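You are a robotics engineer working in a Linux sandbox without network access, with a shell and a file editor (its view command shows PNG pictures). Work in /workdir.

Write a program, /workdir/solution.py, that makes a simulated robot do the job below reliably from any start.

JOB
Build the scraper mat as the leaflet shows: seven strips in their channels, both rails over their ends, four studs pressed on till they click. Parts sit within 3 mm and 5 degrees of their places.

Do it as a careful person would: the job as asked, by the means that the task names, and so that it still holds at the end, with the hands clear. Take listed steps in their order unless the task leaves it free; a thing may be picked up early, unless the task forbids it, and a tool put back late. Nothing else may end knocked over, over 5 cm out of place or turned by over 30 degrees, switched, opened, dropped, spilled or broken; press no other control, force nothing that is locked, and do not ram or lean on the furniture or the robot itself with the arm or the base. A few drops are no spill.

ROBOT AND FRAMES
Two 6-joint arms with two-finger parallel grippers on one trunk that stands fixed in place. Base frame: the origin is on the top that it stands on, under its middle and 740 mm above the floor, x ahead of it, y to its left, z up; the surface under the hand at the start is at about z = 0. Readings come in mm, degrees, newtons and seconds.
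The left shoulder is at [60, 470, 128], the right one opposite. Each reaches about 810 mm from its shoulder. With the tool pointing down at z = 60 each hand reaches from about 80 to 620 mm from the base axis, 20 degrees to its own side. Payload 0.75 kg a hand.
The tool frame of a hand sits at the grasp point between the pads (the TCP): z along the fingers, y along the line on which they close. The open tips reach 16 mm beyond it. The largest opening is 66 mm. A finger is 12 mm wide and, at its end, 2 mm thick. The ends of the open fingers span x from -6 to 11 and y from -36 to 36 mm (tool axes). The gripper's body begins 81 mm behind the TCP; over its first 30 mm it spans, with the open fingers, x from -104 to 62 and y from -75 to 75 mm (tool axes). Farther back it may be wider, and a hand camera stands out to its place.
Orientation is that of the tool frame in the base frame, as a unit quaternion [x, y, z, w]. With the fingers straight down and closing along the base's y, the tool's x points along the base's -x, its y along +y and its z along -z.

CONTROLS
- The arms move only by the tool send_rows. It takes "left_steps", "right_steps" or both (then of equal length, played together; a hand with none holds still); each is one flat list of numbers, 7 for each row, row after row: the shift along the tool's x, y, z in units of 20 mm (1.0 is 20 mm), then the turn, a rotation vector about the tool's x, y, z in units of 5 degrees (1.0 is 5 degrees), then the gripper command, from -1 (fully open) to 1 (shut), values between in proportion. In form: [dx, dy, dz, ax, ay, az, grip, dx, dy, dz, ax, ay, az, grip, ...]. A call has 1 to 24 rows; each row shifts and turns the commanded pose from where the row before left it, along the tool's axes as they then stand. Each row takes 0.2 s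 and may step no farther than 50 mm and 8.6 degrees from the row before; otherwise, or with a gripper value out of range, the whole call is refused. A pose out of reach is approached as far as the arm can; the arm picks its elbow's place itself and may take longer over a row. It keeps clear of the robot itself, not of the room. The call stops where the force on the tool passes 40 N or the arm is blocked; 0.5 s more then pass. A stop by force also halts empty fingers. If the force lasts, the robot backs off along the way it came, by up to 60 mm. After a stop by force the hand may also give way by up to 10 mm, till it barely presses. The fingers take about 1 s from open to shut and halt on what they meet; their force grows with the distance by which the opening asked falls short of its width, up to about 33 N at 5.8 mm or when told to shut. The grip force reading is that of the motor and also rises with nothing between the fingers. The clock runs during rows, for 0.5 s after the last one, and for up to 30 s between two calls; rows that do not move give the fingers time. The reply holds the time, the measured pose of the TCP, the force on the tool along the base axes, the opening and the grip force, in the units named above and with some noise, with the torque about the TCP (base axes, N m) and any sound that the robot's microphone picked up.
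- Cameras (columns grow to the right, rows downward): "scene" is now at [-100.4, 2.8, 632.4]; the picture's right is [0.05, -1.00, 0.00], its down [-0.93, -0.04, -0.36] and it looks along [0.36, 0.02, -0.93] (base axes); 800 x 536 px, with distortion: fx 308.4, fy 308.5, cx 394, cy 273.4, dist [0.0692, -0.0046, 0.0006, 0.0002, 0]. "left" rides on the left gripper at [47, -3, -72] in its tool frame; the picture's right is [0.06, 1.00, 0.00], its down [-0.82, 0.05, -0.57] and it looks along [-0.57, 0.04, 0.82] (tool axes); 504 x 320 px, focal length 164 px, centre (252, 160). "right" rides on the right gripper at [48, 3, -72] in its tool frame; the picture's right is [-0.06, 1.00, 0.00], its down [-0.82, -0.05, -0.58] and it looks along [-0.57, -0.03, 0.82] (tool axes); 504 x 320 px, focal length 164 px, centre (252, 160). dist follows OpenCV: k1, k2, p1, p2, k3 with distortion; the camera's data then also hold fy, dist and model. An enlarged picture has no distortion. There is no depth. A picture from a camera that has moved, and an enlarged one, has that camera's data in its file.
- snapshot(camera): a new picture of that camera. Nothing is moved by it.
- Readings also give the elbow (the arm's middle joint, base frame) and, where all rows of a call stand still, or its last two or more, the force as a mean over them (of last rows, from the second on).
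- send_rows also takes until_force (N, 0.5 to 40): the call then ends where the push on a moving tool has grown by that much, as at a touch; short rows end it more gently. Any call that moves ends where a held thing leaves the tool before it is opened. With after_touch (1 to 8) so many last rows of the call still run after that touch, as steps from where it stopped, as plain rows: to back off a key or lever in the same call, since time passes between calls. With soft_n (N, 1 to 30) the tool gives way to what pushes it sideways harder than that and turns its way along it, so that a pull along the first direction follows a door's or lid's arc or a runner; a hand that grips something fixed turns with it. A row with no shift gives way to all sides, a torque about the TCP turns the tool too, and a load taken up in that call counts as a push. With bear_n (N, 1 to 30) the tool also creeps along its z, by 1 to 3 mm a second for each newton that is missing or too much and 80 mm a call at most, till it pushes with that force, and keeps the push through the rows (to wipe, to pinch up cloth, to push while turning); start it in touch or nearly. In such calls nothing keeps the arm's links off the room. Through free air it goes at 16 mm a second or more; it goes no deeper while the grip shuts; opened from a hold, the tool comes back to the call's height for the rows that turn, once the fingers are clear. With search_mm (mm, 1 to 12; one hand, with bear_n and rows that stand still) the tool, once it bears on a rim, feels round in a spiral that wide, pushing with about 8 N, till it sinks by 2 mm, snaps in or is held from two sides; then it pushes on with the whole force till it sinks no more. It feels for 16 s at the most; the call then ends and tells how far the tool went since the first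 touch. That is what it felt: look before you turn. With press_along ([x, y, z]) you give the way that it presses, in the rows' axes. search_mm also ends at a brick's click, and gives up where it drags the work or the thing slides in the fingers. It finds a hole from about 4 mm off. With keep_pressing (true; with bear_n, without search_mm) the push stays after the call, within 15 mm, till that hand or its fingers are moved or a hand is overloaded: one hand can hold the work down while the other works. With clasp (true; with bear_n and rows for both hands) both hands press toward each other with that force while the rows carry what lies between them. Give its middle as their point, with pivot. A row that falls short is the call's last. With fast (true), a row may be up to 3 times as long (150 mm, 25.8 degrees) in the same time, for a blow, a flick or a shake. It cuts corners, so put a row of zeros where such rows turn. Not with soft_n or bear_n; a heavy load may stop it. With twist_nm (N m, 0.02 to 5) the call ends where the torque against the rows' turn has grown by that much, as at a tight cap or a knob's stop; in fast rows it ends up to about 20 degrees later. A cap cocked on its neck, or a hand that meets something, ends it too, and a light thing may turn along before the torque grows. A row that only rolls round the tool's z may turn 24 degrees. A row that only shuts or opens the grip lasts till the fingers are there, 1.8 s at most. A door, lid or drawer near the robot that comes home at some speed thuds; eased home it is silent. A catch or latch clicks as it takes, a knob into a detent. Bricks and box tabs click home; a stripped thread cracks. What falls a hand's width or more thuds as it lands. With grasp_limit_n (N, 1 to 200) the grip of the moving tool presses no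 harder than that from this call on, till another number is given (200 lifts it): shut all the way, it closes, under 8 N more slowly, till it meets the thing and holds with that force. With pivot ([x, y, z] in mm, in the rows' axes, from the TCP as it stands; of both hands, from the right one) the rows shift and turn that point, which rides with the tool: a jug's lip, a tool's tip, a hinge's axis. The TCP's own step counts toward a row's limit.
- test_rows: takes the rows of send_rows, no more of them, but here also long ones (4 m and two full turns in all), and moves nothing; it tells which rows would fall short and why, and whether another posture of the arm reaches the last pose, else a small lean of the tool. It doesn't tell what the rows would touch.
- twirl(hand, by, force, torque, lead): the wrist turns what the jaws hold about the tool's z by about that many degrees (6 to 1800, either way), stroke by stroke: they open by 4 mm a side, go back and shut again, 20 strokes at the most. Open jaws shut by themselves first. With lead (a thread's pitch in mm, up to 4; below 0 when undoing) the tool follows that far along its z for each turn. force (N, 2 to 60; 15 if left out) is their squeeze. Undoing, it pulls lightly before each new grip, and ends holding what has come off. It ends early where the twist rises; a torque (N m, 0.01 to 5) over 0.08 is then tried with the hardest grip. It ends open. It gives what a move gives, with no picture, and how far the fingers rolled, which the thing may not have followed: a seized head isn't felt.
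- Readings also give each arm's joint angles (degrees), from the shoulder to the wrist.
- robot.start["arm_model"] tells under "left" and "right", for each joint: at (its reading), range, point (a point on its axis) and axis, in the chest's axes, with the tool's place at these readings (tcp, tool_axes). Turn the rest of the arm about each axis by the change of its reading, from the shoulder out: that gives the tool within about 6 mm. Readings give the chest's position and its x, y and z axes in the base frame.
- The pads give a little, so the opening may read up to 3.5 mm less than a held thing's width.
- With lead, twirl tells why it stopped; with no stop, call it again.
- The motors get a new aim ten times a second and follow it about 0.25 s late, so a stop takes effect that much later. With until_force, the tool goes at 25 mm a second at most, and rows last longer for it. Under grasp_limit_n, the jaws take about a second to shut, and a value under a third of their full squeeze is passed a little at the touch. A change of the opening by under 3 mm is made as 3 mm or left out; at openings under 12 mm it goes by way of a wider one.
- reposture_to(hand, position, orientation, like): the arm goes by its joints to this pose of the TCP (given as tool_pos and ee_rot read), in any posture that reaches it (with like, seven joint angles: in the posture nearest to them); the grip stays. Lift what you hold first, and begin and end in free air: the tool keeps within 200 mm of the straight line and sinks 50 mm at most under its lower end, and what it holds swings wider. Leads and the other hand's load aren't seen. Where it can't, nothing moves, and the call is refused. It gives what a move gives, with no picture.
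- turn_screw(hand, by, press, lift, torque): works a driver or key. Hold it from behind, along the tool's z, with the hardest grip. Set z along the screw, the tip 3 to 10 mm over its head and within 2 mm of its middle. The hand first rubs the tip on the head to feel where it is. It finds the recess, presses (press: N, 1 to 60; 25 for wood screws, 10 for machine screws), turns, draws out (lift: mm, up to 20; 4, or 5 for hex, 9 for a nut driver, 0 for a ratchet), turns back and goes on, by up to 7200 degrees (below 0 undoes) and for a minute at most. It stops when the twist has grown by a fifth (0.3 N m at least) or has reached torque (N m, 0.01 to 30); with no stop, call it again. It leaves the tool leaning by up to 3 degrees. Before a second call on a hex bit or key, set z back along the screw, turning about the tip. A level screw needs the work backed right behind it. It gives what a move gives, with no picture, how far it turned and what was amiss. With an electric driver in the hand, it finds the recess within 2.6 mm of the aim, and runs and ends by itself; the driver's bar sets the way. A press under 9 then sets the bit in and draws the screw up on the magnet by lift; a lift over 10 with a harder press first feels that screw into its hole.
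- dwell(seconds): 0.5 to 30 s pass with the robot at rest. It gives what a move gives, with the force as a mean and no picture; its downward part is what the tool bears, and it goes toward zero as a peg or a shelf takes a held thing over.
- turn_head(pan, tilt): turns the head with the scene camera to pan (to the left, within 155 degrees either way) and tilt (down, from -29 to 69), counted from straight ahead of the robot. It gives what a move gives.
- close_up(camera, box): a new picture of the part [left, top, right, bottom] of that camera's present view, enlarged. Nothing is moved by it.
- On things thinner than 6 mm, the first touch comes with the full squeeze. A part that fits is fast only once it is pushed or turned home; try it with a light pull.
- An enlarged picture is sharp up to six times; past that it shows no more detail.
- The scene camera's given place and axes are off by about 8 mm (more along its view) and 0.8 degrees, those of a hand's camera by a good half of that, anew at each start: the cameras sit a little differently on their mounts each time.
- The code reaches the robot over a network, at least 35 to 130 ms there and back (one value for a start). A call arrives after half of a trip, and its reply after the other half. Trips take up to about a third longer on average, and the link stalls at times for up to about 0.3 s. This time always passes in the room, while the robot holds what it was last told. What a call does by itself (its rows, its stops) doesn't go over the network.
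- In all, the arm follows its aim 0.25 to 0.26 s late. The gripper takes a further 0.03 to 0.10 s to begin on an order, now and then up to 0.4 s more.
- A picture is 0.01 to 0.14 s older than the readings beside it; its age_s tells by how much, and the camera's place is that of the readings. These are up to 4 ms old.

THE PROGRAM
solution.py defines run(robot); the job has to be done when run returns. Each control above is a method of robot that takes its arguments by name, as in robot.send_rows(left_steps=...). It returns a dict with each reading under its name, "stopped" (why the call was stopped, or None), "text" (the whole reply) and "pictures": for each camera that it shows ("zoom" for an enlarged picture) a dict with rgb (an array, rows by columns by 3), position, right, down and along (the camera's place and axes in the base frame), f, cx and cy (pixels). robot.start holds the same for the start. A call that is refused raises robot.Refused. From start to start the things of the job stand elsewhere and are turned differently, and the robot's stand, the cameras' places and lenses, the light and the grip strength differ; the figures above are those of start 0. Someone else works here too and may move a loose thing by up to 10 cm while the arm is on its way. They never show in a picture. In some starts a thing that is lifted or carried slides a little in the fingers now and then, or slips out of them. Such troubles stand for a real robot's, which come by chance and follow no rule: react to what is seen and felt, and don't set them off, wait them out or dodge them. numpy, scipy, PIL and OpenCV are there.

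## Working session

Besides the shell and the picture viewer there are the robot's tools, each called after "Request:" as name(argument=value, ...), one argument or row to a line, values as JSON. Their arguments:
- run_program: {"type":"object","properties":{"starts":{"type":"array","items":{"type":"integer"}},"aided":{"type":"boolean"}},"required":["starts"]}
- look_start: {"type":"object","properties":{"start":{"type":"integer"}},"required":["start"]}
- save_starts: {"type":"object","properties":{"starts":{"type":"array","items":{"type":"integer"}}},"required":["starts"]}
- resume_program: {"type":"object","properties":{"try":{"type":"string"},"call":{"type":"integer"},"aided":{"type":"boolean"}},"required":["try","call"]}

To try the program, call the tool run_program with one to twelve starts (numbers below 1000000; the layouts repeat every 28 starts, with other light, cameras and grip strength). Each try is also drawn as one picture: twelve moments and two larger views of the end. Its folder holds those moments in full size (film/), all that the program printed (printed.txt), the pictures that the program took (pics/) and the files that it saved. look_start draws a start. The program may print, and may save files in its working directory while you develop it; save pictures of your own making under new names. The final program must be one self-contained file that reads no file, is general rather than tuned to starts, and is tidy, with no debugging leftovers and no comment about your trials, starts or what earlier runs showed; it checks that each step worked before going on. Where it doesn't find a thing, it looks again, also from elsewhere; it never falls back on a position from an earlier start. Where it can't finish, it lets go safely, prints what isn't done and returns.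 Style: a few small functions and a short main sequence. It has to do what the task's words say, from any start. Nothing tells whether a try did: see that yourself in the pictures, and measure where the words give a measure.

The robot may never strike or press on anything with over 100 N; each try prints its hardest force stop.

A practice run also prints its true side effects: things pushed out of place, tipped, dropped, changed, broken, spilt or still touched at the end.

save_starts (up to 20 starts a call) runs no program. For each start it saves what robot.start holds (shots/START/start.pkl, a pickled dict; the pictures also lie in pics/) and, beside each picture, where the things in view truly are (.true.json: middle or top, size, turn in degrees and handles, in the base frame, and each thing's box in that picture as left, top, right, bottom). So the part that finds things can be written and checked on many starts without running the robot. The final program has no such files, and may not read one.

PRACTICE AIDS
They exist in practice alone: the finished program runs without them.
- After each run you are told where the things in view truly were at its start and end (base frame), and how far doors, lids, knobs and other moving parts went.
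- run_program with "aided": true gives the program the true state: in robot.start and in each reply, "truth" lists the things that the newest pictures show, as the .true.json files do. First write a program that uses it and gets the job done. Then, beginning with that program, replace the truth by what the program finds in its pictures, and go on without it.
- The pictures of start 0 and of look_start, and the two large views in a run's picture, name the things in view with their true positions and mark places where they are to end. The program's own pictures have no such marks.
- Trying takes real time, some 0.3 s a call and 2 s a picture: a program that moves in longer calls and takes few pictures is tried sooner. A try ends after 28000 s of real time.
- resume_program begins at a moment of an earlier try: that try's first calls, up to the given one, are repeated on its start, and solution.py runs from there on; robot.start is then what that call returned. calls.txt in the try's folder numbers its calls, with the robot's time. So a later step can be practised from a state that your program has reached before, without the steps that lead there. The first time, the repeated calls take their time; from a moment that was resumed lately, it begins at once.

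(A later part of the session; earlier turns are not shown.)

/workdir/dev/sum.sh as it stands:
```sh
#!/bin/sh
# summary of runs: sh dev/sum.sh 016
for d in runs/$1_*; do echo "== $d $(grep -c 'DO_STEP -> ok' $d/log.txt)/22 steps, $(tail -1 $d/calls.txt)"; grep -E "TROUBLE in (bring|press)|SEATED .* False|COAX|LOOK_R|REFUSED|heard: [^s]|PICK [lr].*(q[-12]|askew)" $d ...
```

Request:
run_program(
  starts=[1001,2347,5119,7754,13003,24680,31415,47110,58222,60606,77031,90210],
)

```text
start 1001: the program ran to its end; ended at 699 s after 573 calls; force stops 0; side effects: none; picture: runs/030_start1001/film.png
truly, at the start (base frame, mm): grey felt strip middle [528.0, -216.0, 11.0], turned 91.0 degrees; black brush strip middle [206.0, 258.0, 11.0], turned 92.0 degrees; red felt strip middle [363.0, 363.0, 11.0], turned -92.0 degrees; green felt strip middle [340.0, -260.0, 11.0], turned -90.0 degrees; red felt strip middle [350.0, -170.0, 11.0], turned -92.0 degrees; black brush strip middle [372.0, 426.0, 11.0], turned -91.0 degrees; grey felt strip middle [353.0, 307.0, 11.0], turned -92.0 degrees; locking rail middle [295.0, 530.0, 4.0], turned -17.0 degrees; locking rail middle [300.0, -470.0, 4.0], turned 132.0 degrees; yellow press stud middle [328.0, -214.0, 6.0], turned -82.0 degrees; yellow press stud middle [132.0, -32.0, 6.0], turned -155.0 degrees; yellow press stud middle [102.0, -170.0, 6.0], turned -156.0 degrees; yellow press stud middle [471.0, -321.0, 6.0], turned -112.0 degrees; rubber mat bed middle [345.0, 50.0, 14.0], turned -90.0 degrees; leaflet middle [598.0, 33.0, 133.0], turned -86.0 degrees
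truly, at the end (base frame, mm): grey felt strip middle [344.0, -57.0, 16.0], turned 90.0 degrees; black brush strip middle [344.0, -21.0, 16.0], turned -90.0 degrees; red felt strip middle [344.0, 87.0, 16.0], turned -90.0 degrees; green felt strip middle [345.0, 51.0, 16.0], turned 90.0 degrees; red felt strip middle [344.0, 15.0, 16.0], turned -90.0 degrees; black brush strip middle [344.0, 123.0, 16.0], turned -90.0 degrees; grey felt strip middle [344.0, 159.0, 16.0], turned -90.0 degrees; locking rail middle [453.0, 51.0, 16.0], turned -90.0 degrees; locking rail middle [237.0, 51.0, 16.0], turned -90.0 degrees; yellow press stud middle [237.0, -87.0, 26.0], turned -52.0 degrees; yellow press stud middle [452.0, 189.0, 26.0], turned 117.0 degrees; yellow press stud middle [453.0, -87.0, 26.0], turned 145.0 degrees; yellow press stud middle [236.0, 189.0, 26.0], turned -140.0 degrees
red: stopped in row 5 (right hand): the held thing left the tool; the commanded pose is now the measured one
The mat is built.

start 2347: the program ran to its end; ended at 757 s after 593 calls; force stops 0; side effects: none; picture: runs/030_start2347/film.png
truly, at the start (base frame, mm): grey felt strip middle [340.0, -155.0, 11.0], turned -90.0 degrees; black brush strip middle [236.0, 306.0, 11.0], turned -94.0 degrees; red felt strip middle [328.0, 397.0, 11.0], turned 92.0 degrees; green felt strip middle [609.0, -272.0, 11.0], turned -36.0 degrees; red felt strip middle [382.0, -96.0, 11.0], turned -83.0 degrees; black brush strip middle [408.0, 467.0, 11.0], turned -78.0 degrees; grey felt strip middle [340.0, 355.0, 11.0], turned -90.0 degrees; locking rail middle [409.0, 626.0, 4.0], turned 32.0 degrees; locking rail middle [108.0, -169.0, 4.0], turned -92.0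 degrees; yellow press stud middle [187.0, -26.0, 6.0], turned 30.0 degrees; yellow press stud middle [361.0, -223.0, 6.0], turned 129.0 degrees; yellow press stud middle [329.0, -381.0, 6.0], turned 159.0 degrees; yellow press stud middle [353.0, -296.0, 6.0], turned 65.0 degrees; rubber mat bed middle [345.0, 100.0, 14.0], turned -90.0 degrees; leaflet middle [602.0, 163.0, 133.0], turned -88.0 degrees
truly, at the end (base frame, mm): grey felt strip middle [345.0, -7.0, 16.0], turned -90.0 degrees; black brush strip middle [344.0, 30.0, 16.0], turned -90.0 degrees; red felt strip middle [344.0, 137.0, 16.0], turned 90.0 degrees; green felt strip middle [346.0, 102.0, 16.0], turned 90.0 degrees; red felt strip middle [344.0, 65.0, 16.0], turned 90.0 degrees; black brush strip middle [344.0, 173.0, 16.0], turned -90.0 degrees; grey felt strip middle [344.0, 209.0, 16.0], turned -90.0 degrees; locking rail middle [453.0, 102.0, 16.0], turned -90.0 degrees; locking rail middle [237.0, 102.0, 16.0], turned -90.0 degrees; yellow press stud middle [453.0, 239.0, 26.0], turned 4.0 degrees; yellow press stud middle [237.0, -37.0, 26.0], turned 162.0 degrees; yellow press stud middle [453.0, -37.0, 26.0], turned 165.0 degrees; yellow press stud middle [237.0, 239.0, 26.0], turned 39.0 degrees
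green: it is no longer there
The mat is built.

start 5119: the program ran to its end; ended at 693 s after 565 calls; force stops 0; side effects: none; picture: runs/030_start5119/film.png
truly, at the start (base frame, mm): grey felt strip middle [340.0, -155.0, 11.0], turned -90.0 degrees; black brush strip middle [237.0, 306.0, 11.0], turned -94.0 degrees; red felt strip middle [328.0, 397.0, 11.0], turned 92.0 degrees; green felt strip middle [609.0, -272.0, 11.0], turned -36.0 degrees; red felt strip middle [382.0, -96.0, 11.0], turned -83.0 degrees; black brush strip middle [408.0, 466.0, 11.0], turned -78.0 degrees; grey felt strip middle [340.0, 355.0, 11.0], turned -90.0 degrees; locking rail middle [409.0, 626.0, 4.0], turned 32.0 degrees; locking rail middle [108.0, -169.0, 4.0], turned -92.0 degrees; yellow press stud middle [187.0, -26.0, 6.0], turned 30.0 degrees; yellow press stud middle [361.0, -223.0, 6.0], turned 129.0 degrees; yellow press stud middle [329.0, -381.0, 6.0], turned 159.0 degrees; yellow press stud middle [353.0, -296.0, 6.0], turned 65.0 degrees; rubber mat bed middle [345.0, 100.0, 14.0], turned -90.0 degrees; leaflet middle [602.0, 163.0, 133.0], turned -88.0 degrees
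truly, at the end (base frame, mm): grey felt strip middle [344.0, -6.0, 16.0], turned -90.0 degrees; black brush strip middle [344.0, 31.0, 16.0], turned -90.0 degrees; red felt strip middle [344.0, 139.0, 16.0], turned 90.0 degrees; green felt strip middle [346.0, 103.0, 16.0], turned 90.0 degrees; red felt strip middle [345.0, 67.0, 16.0], turned 90.0 degrees; black brush strip middle [345.0, 174.0, 16.0], turned -90.0 degrees; grey felt strip middle [344.0, 211.0, 16.0], turned -90.0 degrees; locking rail middle [453.0, 102.0, 16.0], turned -90.0 degrees; locking rail middle [237.0, 102.0, 16.0], turned -90.0 degrees; yellow press stud middle [453.0, 241.0, 26.0], turned -28.0 degrees; yellow press stud middle [237.0, -36.0, 26.0], turned 159.0 degrees; yellow press stud middle [453.0, -35.0, 26.0], turned -170.0 degrees; yellow press stud middle [237.0, 240.0, 26.0], turned 155.0 degrees
The mat is built.

start 7754: the program ran to its end; ended at 724 s after 616 calls; force stops 0; side effects: none; picture: runs/030_start7754/film.png
truly, at the start (base frame, mm): grey felt strip middle [343.0, -257.0, 11.0], turned -85.0 degrees; black brush strip middle [326.0, 191.0, 11.0], turned -85.0 degrees; red felt strip middle [278.0, 543.0, 11.0], turned -70.0 degrees; green felt strip middle [395.0, -314.0, 11.0], turned -92.0 degrees; red felt strip middle [364.0, -192.0, 11.0], turned -96.0 degrees; black brush strip middle [278.0, 372.0, 11.0], turned -87.0 degrees; grey felt strip middle [305.0, 257.0, 11.0], turned -86.0 degrees; locking rail middle [378.0, 436.0, 4.0], turned 0.0 degrees; locking rail middle [396.0, -511.0, 4.0], turned -180.0 degrees; yellow press stud middle [101.0, -184.0, 6.0], turned -176.0 degrees; yellow press stud middle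 [292.0, -402.0, 6.0], turned 58.0 degrees; yellow press stud middle [446.0, -363.0, 6.0], turned 154.0 degrees; yellow press stud middle [131.0, -286.0, 6.0], turned -138.0 degrees
truly, at the end (base frame, mm): grey felt strip middle [344.0, -108.0, 16.0], turned -90.0 degrees; black brush strip middle [344.0, -72.0, 16.0], turned 90.0 degrees; red felt strip middle [346.0, 36.0, 16.0], turned -90.0 degrees; green felt strip middle [346.0, 0.0, 16.0], turned -90.0 degrees; red felt strip middle [344.0, -36.0, 16.0], turned -90.0 degrees; black brush strip middle [344.0, 72.0, 16.0], turned -90.0 degrees; grey felt strip middle [345.0, 108.0, 16.0], turned -90.0 degrees; locking rail middle [453.0, 1.0, 16.0], turned 90.0 degrees; locking rail middle [237.0, 0.0, 16.0], turned -90.0 degrees; yellow press stud middle [237.0, 138.0, 26.0], turned -147.0 degrees; yellow press stud middle [237.0, -138.0, 26.0], turned 87.0 degrees; yellow press stud middle [453.0, 138.0, 26.0], turned -118.0 degrees; yellow press stud middle [453.0, -138.0, 26.0], turned -143.0 degrees
The mat is built.

start 13003: the program ran to its end; ended at 739 s after 583 calls; force stops 0; side effects: none; picture: runs/030_start13003/film.png
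truly, at the start (base frame, mm): grey felt strip middle [329.0, -140.0, 11.0], turned -89.0 degrees; black brush strip middle [354.0, 284.0, 11.0], turned -90.0 degrees; red felt strip middle [286.0, 390.0, 11.0], turned -87.0 degrees; green felt strip middle [370.0, -204.0, 11.0], turned -88.0 degrees; red felt strip middle [340.0, -100.0, 11.0], turned -90.0 degrees; black brush strip middle [424.0, 455.0, 11.0], turned -88.0 degrees; grey felt strip middle [395.0, 341.0, 11.0], turned 92.0 degrees; locking rail middle [325.0, 562.0, 4.0], turned 160.0 degrees; locking rail middle [481.0, -368.0, 4.0], turned 173.0 degrees; yellow press stud middle [284.0, -259.0, 6.0], turned -142.0 degrees; yellow press stud middle [131.0, -162.0, 6.0], turned -101.0 degrees; yellow press stud middle [556.0, -185.0, 6.0], turned 148.0 degrees; yellow press stud middle [504.0, 12.0, 6.0], turned -173.0 degrees; rubber mat bed middle [345.0, 100.0, 14.0], turned -90.0 degrees; leaflet middle [629.0, 100.0, 133.0], turned -90.0 degrees
truly, at the end (base frame, mm): grey felt strip middle [344.0, -7.0, 16.0], turned -90.0 degrees; black brush strip middle [344.0, 29.0, 16.0], turned -90.0 degrees; red felt strip middle [344.0, 138.0, 16.0], turned -90.0 degrees; green felt strip middle [345.0, 101.0, 16.0], turned 90.0 degrees; red felt strip middle [344.0, 65.0, 16.0], turned 90.0 degrees; black brush strip middle [344.0, 173.0, 16.0], turned -90.0 degrees; grey felt strip middle [344.0, 210.0, 16.0], turned 90.0 degrees; locking rail middle [453.0, 102.0, 16.0], turned 90.0 degrees; locking rail middle [237.0, 101.0, 16.0], turned -90.0 degrees; yellow press stud middle [237.0, 239.0, 26.0], turned -174.0 degrees; yellow press stud middle [453.0, 239.0, 26.0], turned -41.0 degrees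; yellow press stud middle [453.0, -37.0, 26.0], turned 146.0 degrees; yellow press stud middle [237.0, -37.0, 26.0], turned -172.0 degrees
The mat is built.

start 24680: the program ran to its end; ended at 765 s after 595 calls; force stops 0; side effects: none; picture: runs/030_start24680/film.png
truly, at the start (base frame, mm): grey felt strip middle [322.0, -166.0, 11.0], turned -92.0 degrees; black brush strip middle [336.0, 291.0, 11.0], turned -91.0 degrees; red felt strip middle [316.0, 406.0, 11.0], turned 92.0 degrees; green felt strip middle [340.0, -210.0, 11.0], turned -90.0 degrees; red felt strip middle [336.0, -101.0, 11.0], turned -96.0 degrees; black brush strip middle [432.0, 463.0, 11.0], turned -84.0 degrees; grey felt strip middle [359.0, 340.0, 11.0], turned -90.0 degrees; locking rail middle [378.0, 550.0, 4.0], turned -6.0 degrees; locking rail middle [179.0, -274.0, 4.0], turned -173.0 degrees; yellow press stud middle [301.0, -355.0, 6.0], turned -105.0 degrees; yellow press stud middle [380.0, -294.0, 6.0], turned 69.0 degrees; yellow press stud middle [318.0, -419.0, 6.0], turned -74.0 degrees; yellow press stud middle [228.0, -428.0, 6.0], turned -104.0 degrees
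truly, at the end (base frame, mm): grey felt strip middle [345.0, -8.0, 16.0], turned -90.0 degrees; black brush strip middle [345.0, 29.0, 16.0], turned -90.0 degrees; red felt strip middle [345.0, 137.0, 16.0], turned 90.0 degrees; green felt strip middle [346.0, 101.0, 16.0], turned 90.0 degrees; red felt strip middle [346.0, 64.0, 16.0], turned 90.0 degrees; black brush strip middle [345.0, 172.0, 16.0], turned -90.0 degrees; grey felt strip middle [345.0, 209.0, 16.0], turned -90.0 degrees; locking rail middle [454.0, 101.0, 16.0], turned -90.0 degrees; locking rail middle [237.0, 101.0, 16.0], turned -90.0 degrees; yellow press stud middle [453.0, -38.0, 26.0], turned -75.0 degrees; yellow press stud middle [238.0, 238.0, 26.0], turned 165.0 degrees; yellow press stud middle [454.0, 238.0, 26.0], turned 51.0 degrees; yellow press stud middle [237.0, -38.0, 26.0], turned -66.0 degrees
The mat is built.

start 31415: the program ran to its end; ended at 706 s after 540 calls; force stops 0; side effects: none; picture: runs/030_start31415/film.png
truly, at the start (base frame, mm): grey felt strip middle [337.0, -251.0, 11.0], turned -92.0 degrees; black brush strip middle [350.0, 199.0, 11.0], turned -89.0 degrees; red felt strip middle [326.0, 308.0, 11.0], turned -91.0 degrees; green felt strip middle [446.0, -482.0, 11.0], turned -110.0 degrees; red felt strip middle [346.0, -198.0, 11.0], turned -88.0 degrees; black brush strip middle [420.0, 383.0, 11.0], turned 91.0 degrees; grey felt strip middle [339.0, 248.0, 11.0], turned -90.0 degrees; locking rail middle [388.0, 515.0, 4.0], turned 1.0 degrees; locking rail middle [523.0, -334.0, 4.0], turned 179.0 degrees; yellow press stud middle [332.0, -380.0, 6.0], turned -89.0 degrees; yellow press stud middle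 [177.0, -270.0, 6.0], turned -32.0 degrees; yellow press stud middle [297.0, -308.0, 6.0], turned -46.0 degrees; yellow press stud middle [190.0, -334.0, 6.0], turned 36.0 degrees
truly, at the end (base frame, mm): grey felt strip middle [344.0, -110.0, 16.0], turned -90.0 degrees; black brush strip middle [344.0, -74.0, 16.0], turned 90.0 degrees; red felt strip middle [345.0, 35.0, 16.0], turned -90.0 degrees; green felt strip middle [345.0, -1.0, 16.0], turned -90.0 degrees; red felt strip middle [344.0, -38.0, 16.0], turned -90.0 degrees; black brush strip middle [344.0, 71.0, 16.0], turned 90.0 degrees; grey felt strip middle [343.0, 107.0, 16.0], turned -90.0 degrees; locking rail middle [453.0, -1.0, 16.0], turned 90.0 degrees; locking rail middle [236.0, -2.0, 16.0], turned -90.0 degrees; yellow press stud middle [236.0, 136.0, 26.0], turned -23.0 degrees; yellow press stud middle [453.0, -139.0, 26.0], turned -35.0 degrees; yellow press stud middle [452.0, 137.0, 26.0], turned -13.0 degrees; yellow press stud middle [237.0, -140.0, 26.0], turned 36.0 degrees
The mat is built.

start 47110: the program ran to its end; ended at 767 s after 644 calls; force stops 1, the hardest at 40 N; side effects: none; picture: runs/030_start47110/film.png
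truly, at the start (base frame, mm): grey felt strip middle [340.0, -155.0, 11.0], turned -90.0 degrees; black brush strip middle [296.0, 307.0, 11.0], turned -98.0 degrees; red felt strip middle [412.0, 512.0, 11.0], turned 89.0 degrees; green felt strip middle [172.0, -157.0, 11.0], turned -6.0 degrees; red felt strip middle [500.0, -66.0, 11.0], turned -179.0 degrees; black brush strip middle [318.0, 468.0, 11.0], turned -88.0 degrees; grey felt strip middle [275.0, 378.0, 11.0], turned -94.0 degrees; locking rail middle [258.0, 575.0, 4.0], turned 177.0 degrees; locking rail middle [360.0, -349.0, 4.0], turned -170.0 degrees; yellow press stud middle [419.0, -97.0, 6.0], turned -145.0 degrees; yellow press stud middle [565.0, -212.0, 6.0], turned -8.0 degrees; yellow press stud middle [266.0, -95.0, 6.0], turned -179.0 degrees; yellow press stud middle [327.0, -244.0, 6.0], turned -100.0 degrees; rubber mat bed middle [345.0, 100.0, 14.0], turned -90.0 degrees; leaflet middle [626.0, 105.0, 133.0], turned -90.0 degrees
truly, at the end (base frame, mm): grey felt strip middle [345.0, -7.0, 16.0], turned -90.0 degrees; black brush strip middle [346.0, 29.0, 16.0], turned -90.0 degrees; red felt strip middle [346.0, 137.0, 16.0], turned 90.0 degrees; green felt strip middle [347.0, 101.0, 16.0], turned 90.0 degrees; red felt strip middle [347.0, 65.0, 16.0], turned -90.0 degrees; black brush strip middle [346.0, 173.0, 16.0], turned -90.0 degrees; grey felt strip middle [346.0, 209.0, 16.0], turned -90.0 degrees; locking rail middle [454.0, 100.0, 16.0], turned 90.0 degrees; locking rail middle [238.0, 102.0, 16.0], turned -90.0 degrees; yellow press stud middle [454.0, -37.0, 26.0], turned -143.0 degrees; yellow press stud middle [238.0, -37.0, 26.0], turned 28.0 degrees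; yellow press stud middle [455.0, 239.0, 26.0], turned -149.0 degrees; yellow press stud middle [239.0, 239.0, 26.0], turned -8.0 degrees
stud: stopped in row 3 (right hand): the force on the tool passed its limit at 40 N (the readings are from after the stop); the commanded pose is now the measured one
The mat is built.

start 58222: the program ran to its end; ended at 807 s after 640 calls; force stops 0; side effects: none; picture: runs/030_start58222/film.png
truly, at the start (base frame, mm): grey felt strip middle [354.0, -148.0, 11.0], turned -88.0 degrees; black brush strip middle [348.0, 306.0, 11.0], turned -88.0 degrees; red felt strip middle [327.0, 418.0, 11.0], turned -99.0 degrees; green felt strip middle [315.0, -214.0, 11.0], turned -92.0 degrees; red felt strip middle [501.0, -95.0, 11.0], turned 0.0 degrees; black brush strip middle [326.0, 504.0, 11.0], turned 88.0 degrees; grey felt strip middle [317.0, 358.0, 11.0], turned -90.0 degrees; locking rail middle [296.0, 625.0, 4.0], turned -151.0 degrees; locking rail middle [379.0, -319.0, 4.0], turned 1.0 degrees; yellow press stud middle [577.0, -149.0, 6.0], turned 173.0 degrees; yellow press stud middle [96.0, 6.0, 6.0], turned 15.0 degrees; yellow press stud middle [169.0, -61.0, 6.0], turned -76.0 degrees; yellow press stud middle [386.0, -266.0, 6.0], turned -140.0 degrees; rubber mat bed middle [345.0, 100.0, 14.0], turned -90.0 degrees; leaflet middle [629.0, 100.0, 133.0], turned -90.0 degrees
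truly, at the end (base frame, mm): grey felt strip middle [345.0, -7.0, 16.0], turned -90.0 degrees; black brush strip middle [345.0, 29.0, 16.0], turned -90.0 degrees; red felt strip middle [345.0, 137.0, 16.0], turned -90.0 degrees; green felt strip middle [346.0, 101.0, 16.0], turned 90.0 degrees; red felt strip middle [345.0, 65.0, 16.0], turned 90.0 degrees; black brush strip middle [345.0, 173.0, 16.0], turned 90.0 degrees; grey felt strip middle [346.0, 209.0, 16.0], turned -90.0 degrees; locking rail middle [453.0, 100.0, 16.0], turned 90.0 degrees; locking rail middle [238.0, 101.0, 16.0], turned 90.0 degrees; yellow press stud middle [237.0, -37.0, 26.0], turned 55.0 degrees; yellow press stud middle [238.0, 239.0, 26.0], turned -46.0 degrees; yellow press stud middle [454.0, 239.0, 26.0], turned -47.0 degrees; yellow press stud middle [453.0, -37.0, 26.0], turned -117.0 degrees
The mat is built.

start 60606: the program ran to its end; ended at 803 s after 557 calls; force stops 0; side effects: none; picture: runs/030_start60606/film.png
truly, at the start (base frame, mm): grey felt strip middle [340.0, -155.0, 11.0], turned -90.0 degrees; black brush strip middle [296.0, 308.0, 11.0], turned -98.0 degrees; red felt strip middle [412.0, 512.0, 11.0], turned 89.0 degrees; green felt strip middle [172.0, -157.0, 11.0], turned -6.0 degrees; red felt strip middle [500.0, -66.0, 11.0], turned -179.0 degrees; black brush strip middle [318.0, 468.0, 11.0], turned -88.0 degrees; grey felt strip middle [275.0, 378.0, 11.0], turned -94.0 degrees; locking rail middle [258.0, 575.0, 4.0], turned 177.0 degrees; locking rail middle [360.0, -349.0, 4.0], turned -170.0 degrees; yellow press stud middle [419.0, -96.0, 6.0], turned -145.0 degrees; yellow press stud middle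 [565.0, -212.0, 6.0], turned -8.0 degrees; yellow press stud middle [266.0, -94.0, 6.0], turned -179.0 degrees; yellow press stud middle [327.0, -244.0, 6.0], turned -100.0 degrees; rubber mat bed middle [345.0, 100.0, 14.0], turned -90.0 degrees; leaflet middle [626.0, 105.0, 133.0], turned -90.0 degrees
truly, at the end (base frame, mm): grey felt strip middle [343.0, -4.0, 16.0], turned -89.0 degrees; black brush strip middle [342.0, 33.0, 16.0], turned -89.0 degrees; red felt strip middle [340.0, 141.0, 16.0], turned 91.0 degrees; green felt strip middle [342.0, 104.0, 16.0], turned 91.0 degrees; red felt strip middle [342.0, 69.0, 16.0], turned -89.0 degrees; black brush strip middle [340.0, 177.0, 16.0], turned -89.0 degrees; grey felt strip middle [339.0, 213.0, 16.0], turned -89.0 degrees; locking rail middle [450.0, 106.0, 16.0], turned 91.0 degrees; locking rail middle [360.0, -349.0, 4.0], turned -170.0 degrees; yellow press stud middle [419.0, -96.0, 6.0], turned -145.0 degrees; yellow press stud middle [565.0, -212.0, 6.0], turned -8.0 degrees; yellow press stud middle [266.0, -94.0, 6.0], turned -179.0 degrees; yellow press stud middle [327.0, -244.0, 6.0], turned -100.0 degrees
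rail: something is in the way
rail: something is in the way
rail: something is in the way
rail: something is in the way
rail: something is in the way
rail: something is in the way
Not done: rail, rail, stud, stud, stud, stud

start 77031: the program ran to its end; ended at 956 s after 753 calls; force stops 0; side effects: none; picture: runs/030_start77031/film.png
truly, at the start (base frame, mm): grey felt strip middle [332.0, -203.0, 11.0], turned -93.0 degrees; black brush strip middle [228.0, 234.0, 11.0], turned -90.0 degrees; red felt strip middle [315.0, 359.0, 11.0], turned -89.0 degrees; green felt strip middle [340.0, -260.0, 11.0], turned -90.0 degrees; red felt strip middle [281.0, -138.0, 11.0], turned -86.0 degrees; black brush strip middle [362.0, 414.0, 11.0], turned -89.0 degrees; grey felt strip middle [413.0, 303.0, 11.0], turned -86.0 degrees; locking rail middle [364.0, 544.0, 4.0], turned -146.0 degrees; locking rail middle [445.0, -325.0, 4.0], turned -2.0 degrees; yellow press stud middle [574.0, -240.0, 6.0], turned -2.0 degrees; yellow press stud middle [89.0, -231.0, 6.0], turned -138.0 degrees; yellow press stud middle [177.0, -392.0, 6.0], turned -156.0 degrees; yellow press stud middle [503.0, -20.0, 6.0], turned 161.0 degrees; rubber mat bed middle [345.0, 50.0, 14.0], turned -90.0 degrees; leaflet middle [629.0, 50.0, 133.0], turned -90.0 degrees
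truly, at the end (base frame, mm): grey felt strip middle [344.0, -57.0, 16.0], turned -90.0 degrees; black brush strip middle [344.0, -21.0, 16.0], turned 90.0 degrees; red felt strip middle [344.0, 88.0, 16.0], turned -90.0 degrees; green felt strip middle [346.0, 51.0, 16.0], turned 90.0 degrees; red felt strip middle [344.0, 15.0, 16.0], turned 90.0 degrees; black brush strip middle [345.0, 124.0, 16.0], turned -90.0 degrees; grey felt strip middle [345.0, 160.0, 16.0], turned -90.0 degrees; locking rail middle [453.0, 52.0, 16.0], turned 90.0 degrees; locking rail middle [237.0, 52.0, 16.0], turned 90.0 degrees; yellow press stud middle [453.0, -87.0, 26.0], turned -18.0 degrees; yellow press stud middle [453.0, 189.0, 26.0], turned 163.0 degrees; yellow press stud middle [237.0, 190.0, 26.0], turned -97.0 degrees; yellow press stud middle [237.0, -86.0, 26.0], turned 88.0 degrees
brush: it is no longer there
brush: stopped in row 9 (left hand): the held thing left the tool; the commanded pose is now the measured one
The mat is built.

start 90210: the program ran to its end; ended at 922 s after 648 calls; force stops 0; side effects: none; picture: runs/030_start90210/film.png
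truly, at the start (base frame, mm): grey felt strip middle [350.0, -197.0, 11.0], turned -88.0 degrees; black brush strip middle [304.0, 231.0, 11.0], turned -92.0 degrees; red felt strip middle [416.0, 381.0, 11.0], turned -94.0 degrees; green felt strip middle [337.0, -297.0, 11.0], turned -119.0 degrees; red felt strip middle [283.0, -135.0, 11.0], turned -90.0 degrees; black brush strip middle [416.0, 452.0, 11.0], turned -99.0 degrees; grey felt strip middle [458.0, 321.0, 11.0], turned 89.0 degrees; locking rail middle [439.0, 609.0, 4.0], turned -177.0 degrees; locking rail middle [365.0, -440.0, 4.0], turned -10.0 degrees; yellow press stud middle [146.0, 82.0, 6.0], turned -53.0 degrees; yellow press stud middle [142.0, -34.0, 6.0], turned -178.0 degrees; yellow press stud middle [594.0, -215.0, 6.0], turned 69.0 degrees; yellow press stud middle [98.0, -94.0, 6.0], turned -124.0 degrees; rubber mat bed middle [345.0, 50.0, 14.0], turned -90.0 degrees; leaflet middle [616.0, 52.0, 133.0], turned -88.0 degrees
truly, at the end (base frame, mm): grey felt strip middle [327.0, -50.0, 16.0], turned -90.0 degrees; black brush strip middle [327.0, -14.0, 16.0], turned 90.0 degrees; red felt strip middle [327.0, 94.0, 16.0], turned -90.0 degrees; green felt strip middle [328.0, 58.0, 16.0], turned 90.0 degrees; red felt strip middle [328.0, 22.0, 16.0], turned 90.0 degrees; black brush strip middle [327.0, 130.0, 16.0], turned -90.0 degrees; grey felt strip middle [327.0, 166.0, 16.0], turned 90.0 degrees; locking rail middle [457.0, 59.0, 12.0], turned 90.0 degrees; locking rail middle [365.0, -440.0, 4.0], turned -10.0 degrees; yellow press stud middle [146.0, 82.0, 6.0], turned -53.0 degrees; yellow press stud middle [142.0, -34.0, 6.0], turned -178.0 degrees; yellow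 press stud middle [594.0, -215.0, 6.0], turned 69.0 degrees; yellow press stud middle [98.0, -94.0, 6.0], turned -124.0 degrees
rail: something is in the way
rail: something is in the way
rail: the hand's camera doesn't show what it should
rail: something is in the way
rail: the grasp has missed
rail: the grasp has missed
rail: the grasp has missed
rail: the grasp has missed
rail: the grasp has missed
rail: the grasp has missed
Not done: rail, rail, stud, stud, stud, stud
```

```bash
cd /workdir; wc -l src/*.py; sh dev/sum.sh 030 160 | tail -80
```

```text
  327 src/a_geom.py
  211 src/b_find.py
  328 src/c_arm.py
  140 src/d_plan.py
  356 src/e_job.py
 1362 total
[495] COAX_RAIL [103.7   0.1  10.3   0.2  -0.6  90.4] [458.7 225.8  12. ]
[505] SEATED rail False
[506] PICK left rail [455.7  87.8  14.5   0.2  -0.6  91. ] q0 askew cost 7.9 hold [  0.    0.   -0.5   0.    0.  180. ] goal [460.2  87.8  12.   -0.    0.  -89.
[511] TROUBLE in bring something is in the way
[515] SEATED rail False
[516] COAX_RAIL [103.7   0.   10.4   0.2  -0.6  90.4] [458.7 225.8  12. ]
[525] SEATED rail False
[526] COAX_RAIL [103.6   0.1  10.4   0.2  -0.6  90.4] [458.7 225.8  12. ]
[535] SEATED rail False
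[536] PICK left rail [455.9  87.8  14.4   0.2  -0.6  91. ] q0 askew cost 10.6 hold [  0.    0.   -0.5   0.    0.  180. ] goal [460.2  87.8  12.   -0.    0.  -89
[543] TROUBLE in bring something is in the way
[547] SEATED rail False
[548] COAX_RAIL [103.6   0.   10.4   0.2  -0.7  90.4] [458.8 225.8  12. ]
== runs/030_start77031 22/22 steps, 753 956.0 s send_rows
[57] SEATED green False
[163] TROUBLE in bring it is no longer there
[208] TROUBLE in bring stopped in row 9 (left hand): the held thing left the tool; the commanded pose is now the measured one
[214] SEATED brush False
[216] PICK left brush [256.2 172.3  23.7   6.6   1.1  -1.4] q1 askew cost 4.8 hold [0. 0. 1. 0. 0. 0.] goal [122.6 180.   10.8 -32.9  32.9 -85.6]
[232] SEATED brush False
[361] SEATED rail False
[362] COAX_RAIL [107.9   0.7  19.    1.7  -2.1  90.1] [440.6 186.1  12. ]
[429] SEATED stud False
[497] SEATED stud False
[687] SEATED stud False
[689] PICK right stud [ 218.9  -91.4   29.3   45.3   14.1 -130.3] q0 askew cost 0.1 hold [  0.   0.  -1.   0.   0. -60.] goal [222.8 -88.6  21.   -0.   -0.  119
== runs/030_start7754 22/22 steps, 616 723.6 s send_rows
[168] SEATED brush False
[381] SEATED stud False
[452] SEATED stud False
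== runs/030_start90210 14/22 steps, 648 921.6 s send_rows
[53] SEATED green False
[327] SEATED rail False
[328] COAX_RAIL [103.   -0.1  10.4   0.2  -0.5  90.2] [451.2 203.8  12. ]
[340] SEATED rail False
[341] COAX_RAIL [103.   -0.2  10.4   0.2  -0.5  90.2] [451.2 203.9  12. ]
[351] SEATED rail False
[352] PICK left rail [450.9  65.6  14.4   0.2  -0.5  92.2] q0 askew cost 13.1 hold [  0.    0.    0.1  18.8  -0.  179. ] goal [455.9  66.   12.    0.   -0.   91
[357] TROUBLE in bring something is in the way
[361] SEATED rail False
[362] COAX_RAIL [103.   -0.2  10.4   0.2  -0.5  90.2] [451.3 203.8  12. ]
[374] SEATED rail False
[375] COAX_RAIL [103.1  -0.2  10.3   0.2  -0.5  90.2] [451.3 203.8  12. ]
[384] SEATED rail False
[385] PICK left rail [450.9  65.6  14.4   0.2  -0.5  92.1] q0 askew cost 16.2 hold [  0.    0.    0.1  18.8  -0.  179. ] goal [455.9  65.9  12.    0.   -0.   91
[393] TROUBLE in bring something is in the way
[397] SEATED rail False
[398] COAX_RAIL [103.   -0.2  10.4   0.2  -0.5  90.2] [451.4 203.8  12. ]
[409] SEATED rail False
[410] COAX_RAIL [103.   -0.2  10.3   0.2  -0.5  90.2] [451.3 203.8  12. ]
[418] SEATED rail False
[419] PICK left rail [450.9  65.5  14.4   0.2  -0.5  92.2] q0 askew cost 16.3 hold [18.   0.   0.1  0.  12.   0. ] goal [456.   65.9  12.    0.   -0.   91.9]
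[435] TROUBLE in bring the hand's camera doesn't show what it should
[448] SEATED rail False
[449] PICK left rail [449.4  67.3  11.6   1.9  -2.9  89.4] q0 askew cost 16.1 hold [  0.    0.    0.7  37.4  -0.  176.1] goal [451.3  68.1  12.    0.   -0.   90
[457] TROUBLE in bring something is in the way
[461] SEATED rail False
[462] COAX_RAIL [108.1  -0.5   8.1   1.7  -2.7  88.5] [447.  205.9  12. ]
[470] SEATED rail False
[471] COAX_RAIL [108.1  -0.5   8.2   1.7  -2.8  88.5] [447. 206.  12.]
[480] SEATED rail False
[481] PICK left rail [449.   67.2  12.2   1.7  -2.7  89.3] q0 askew cost 13.6 hold [ 0.   0.   0.1  0.  12.   0. ] goal [448.9  68.   12.    0.   -0.   90.8]
[510] SEATED rail False
[520] PICK left rail [207.1  57.8  26.5   2.9  -3.8 -89.3] q0 askew cost 9.2 hold [-18.    0.    0.1   0.  -12.    0. ] goal [448.6  68.3  12.    0.    0.  -89.
[531] TROUBLE in bring the grasp has missed
[535] SEATED rail False
[545] PICK left rail [207.1  57.7  26.8   3.5  -4.3 -89.3] q0 askew cost 10.6 hold [  0.    0.    0.1   0.  -12.    0. ] goal [448.6  68.3  12.    0.    0.  -89
[554] TROUBLE in bring the grasp has missed
[558] SEATED rail False
[568] PICK left rail [207.2  57.5  26.9   4.   -4.6 -89.3] q0 askew cost 9.2 hold [  0.    0.    2.1   0.  -12.    0. ] goal [448.6  68.3  12.    0.    0.  -89.
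[578] TROUBLE in bring the grasp has missed
[582] SEATED rail False
[592] PICK left rail [207.5  57.8  26.6   4.6  -5.5 -89.3] q0 askew cost 7.8 hold [  0.    0.    0.1   0.  -12.    0. ] goal [448.6  68.3  12.    0.    0.  -89.
[600] TROUBLE in bring the grasp has missed
[604] SEATED rail False
[614] PICK left rail [207.1  57.7  27.2   4.   -5.  -89.3] q0 askew cost 8.1 hold [  0.    0.    0.1   0.  -12.    0. ] goal [448.6  68.3  12.    0.    0.  -89.
[623] TROUBLE in bring the grasp has missed
[627] SEATED rail False
[637] PICK left rail [206.6  58.2  28.2   4.4  -4.8 -89.2] q0 askew cost 8.2 hold [ 0.   0.   0.7  0.  24.   0. ] goal [448.6  68.3  12.    0.   -0.   90.9]
[645] TROUBLE in bring the grasp has missed
```

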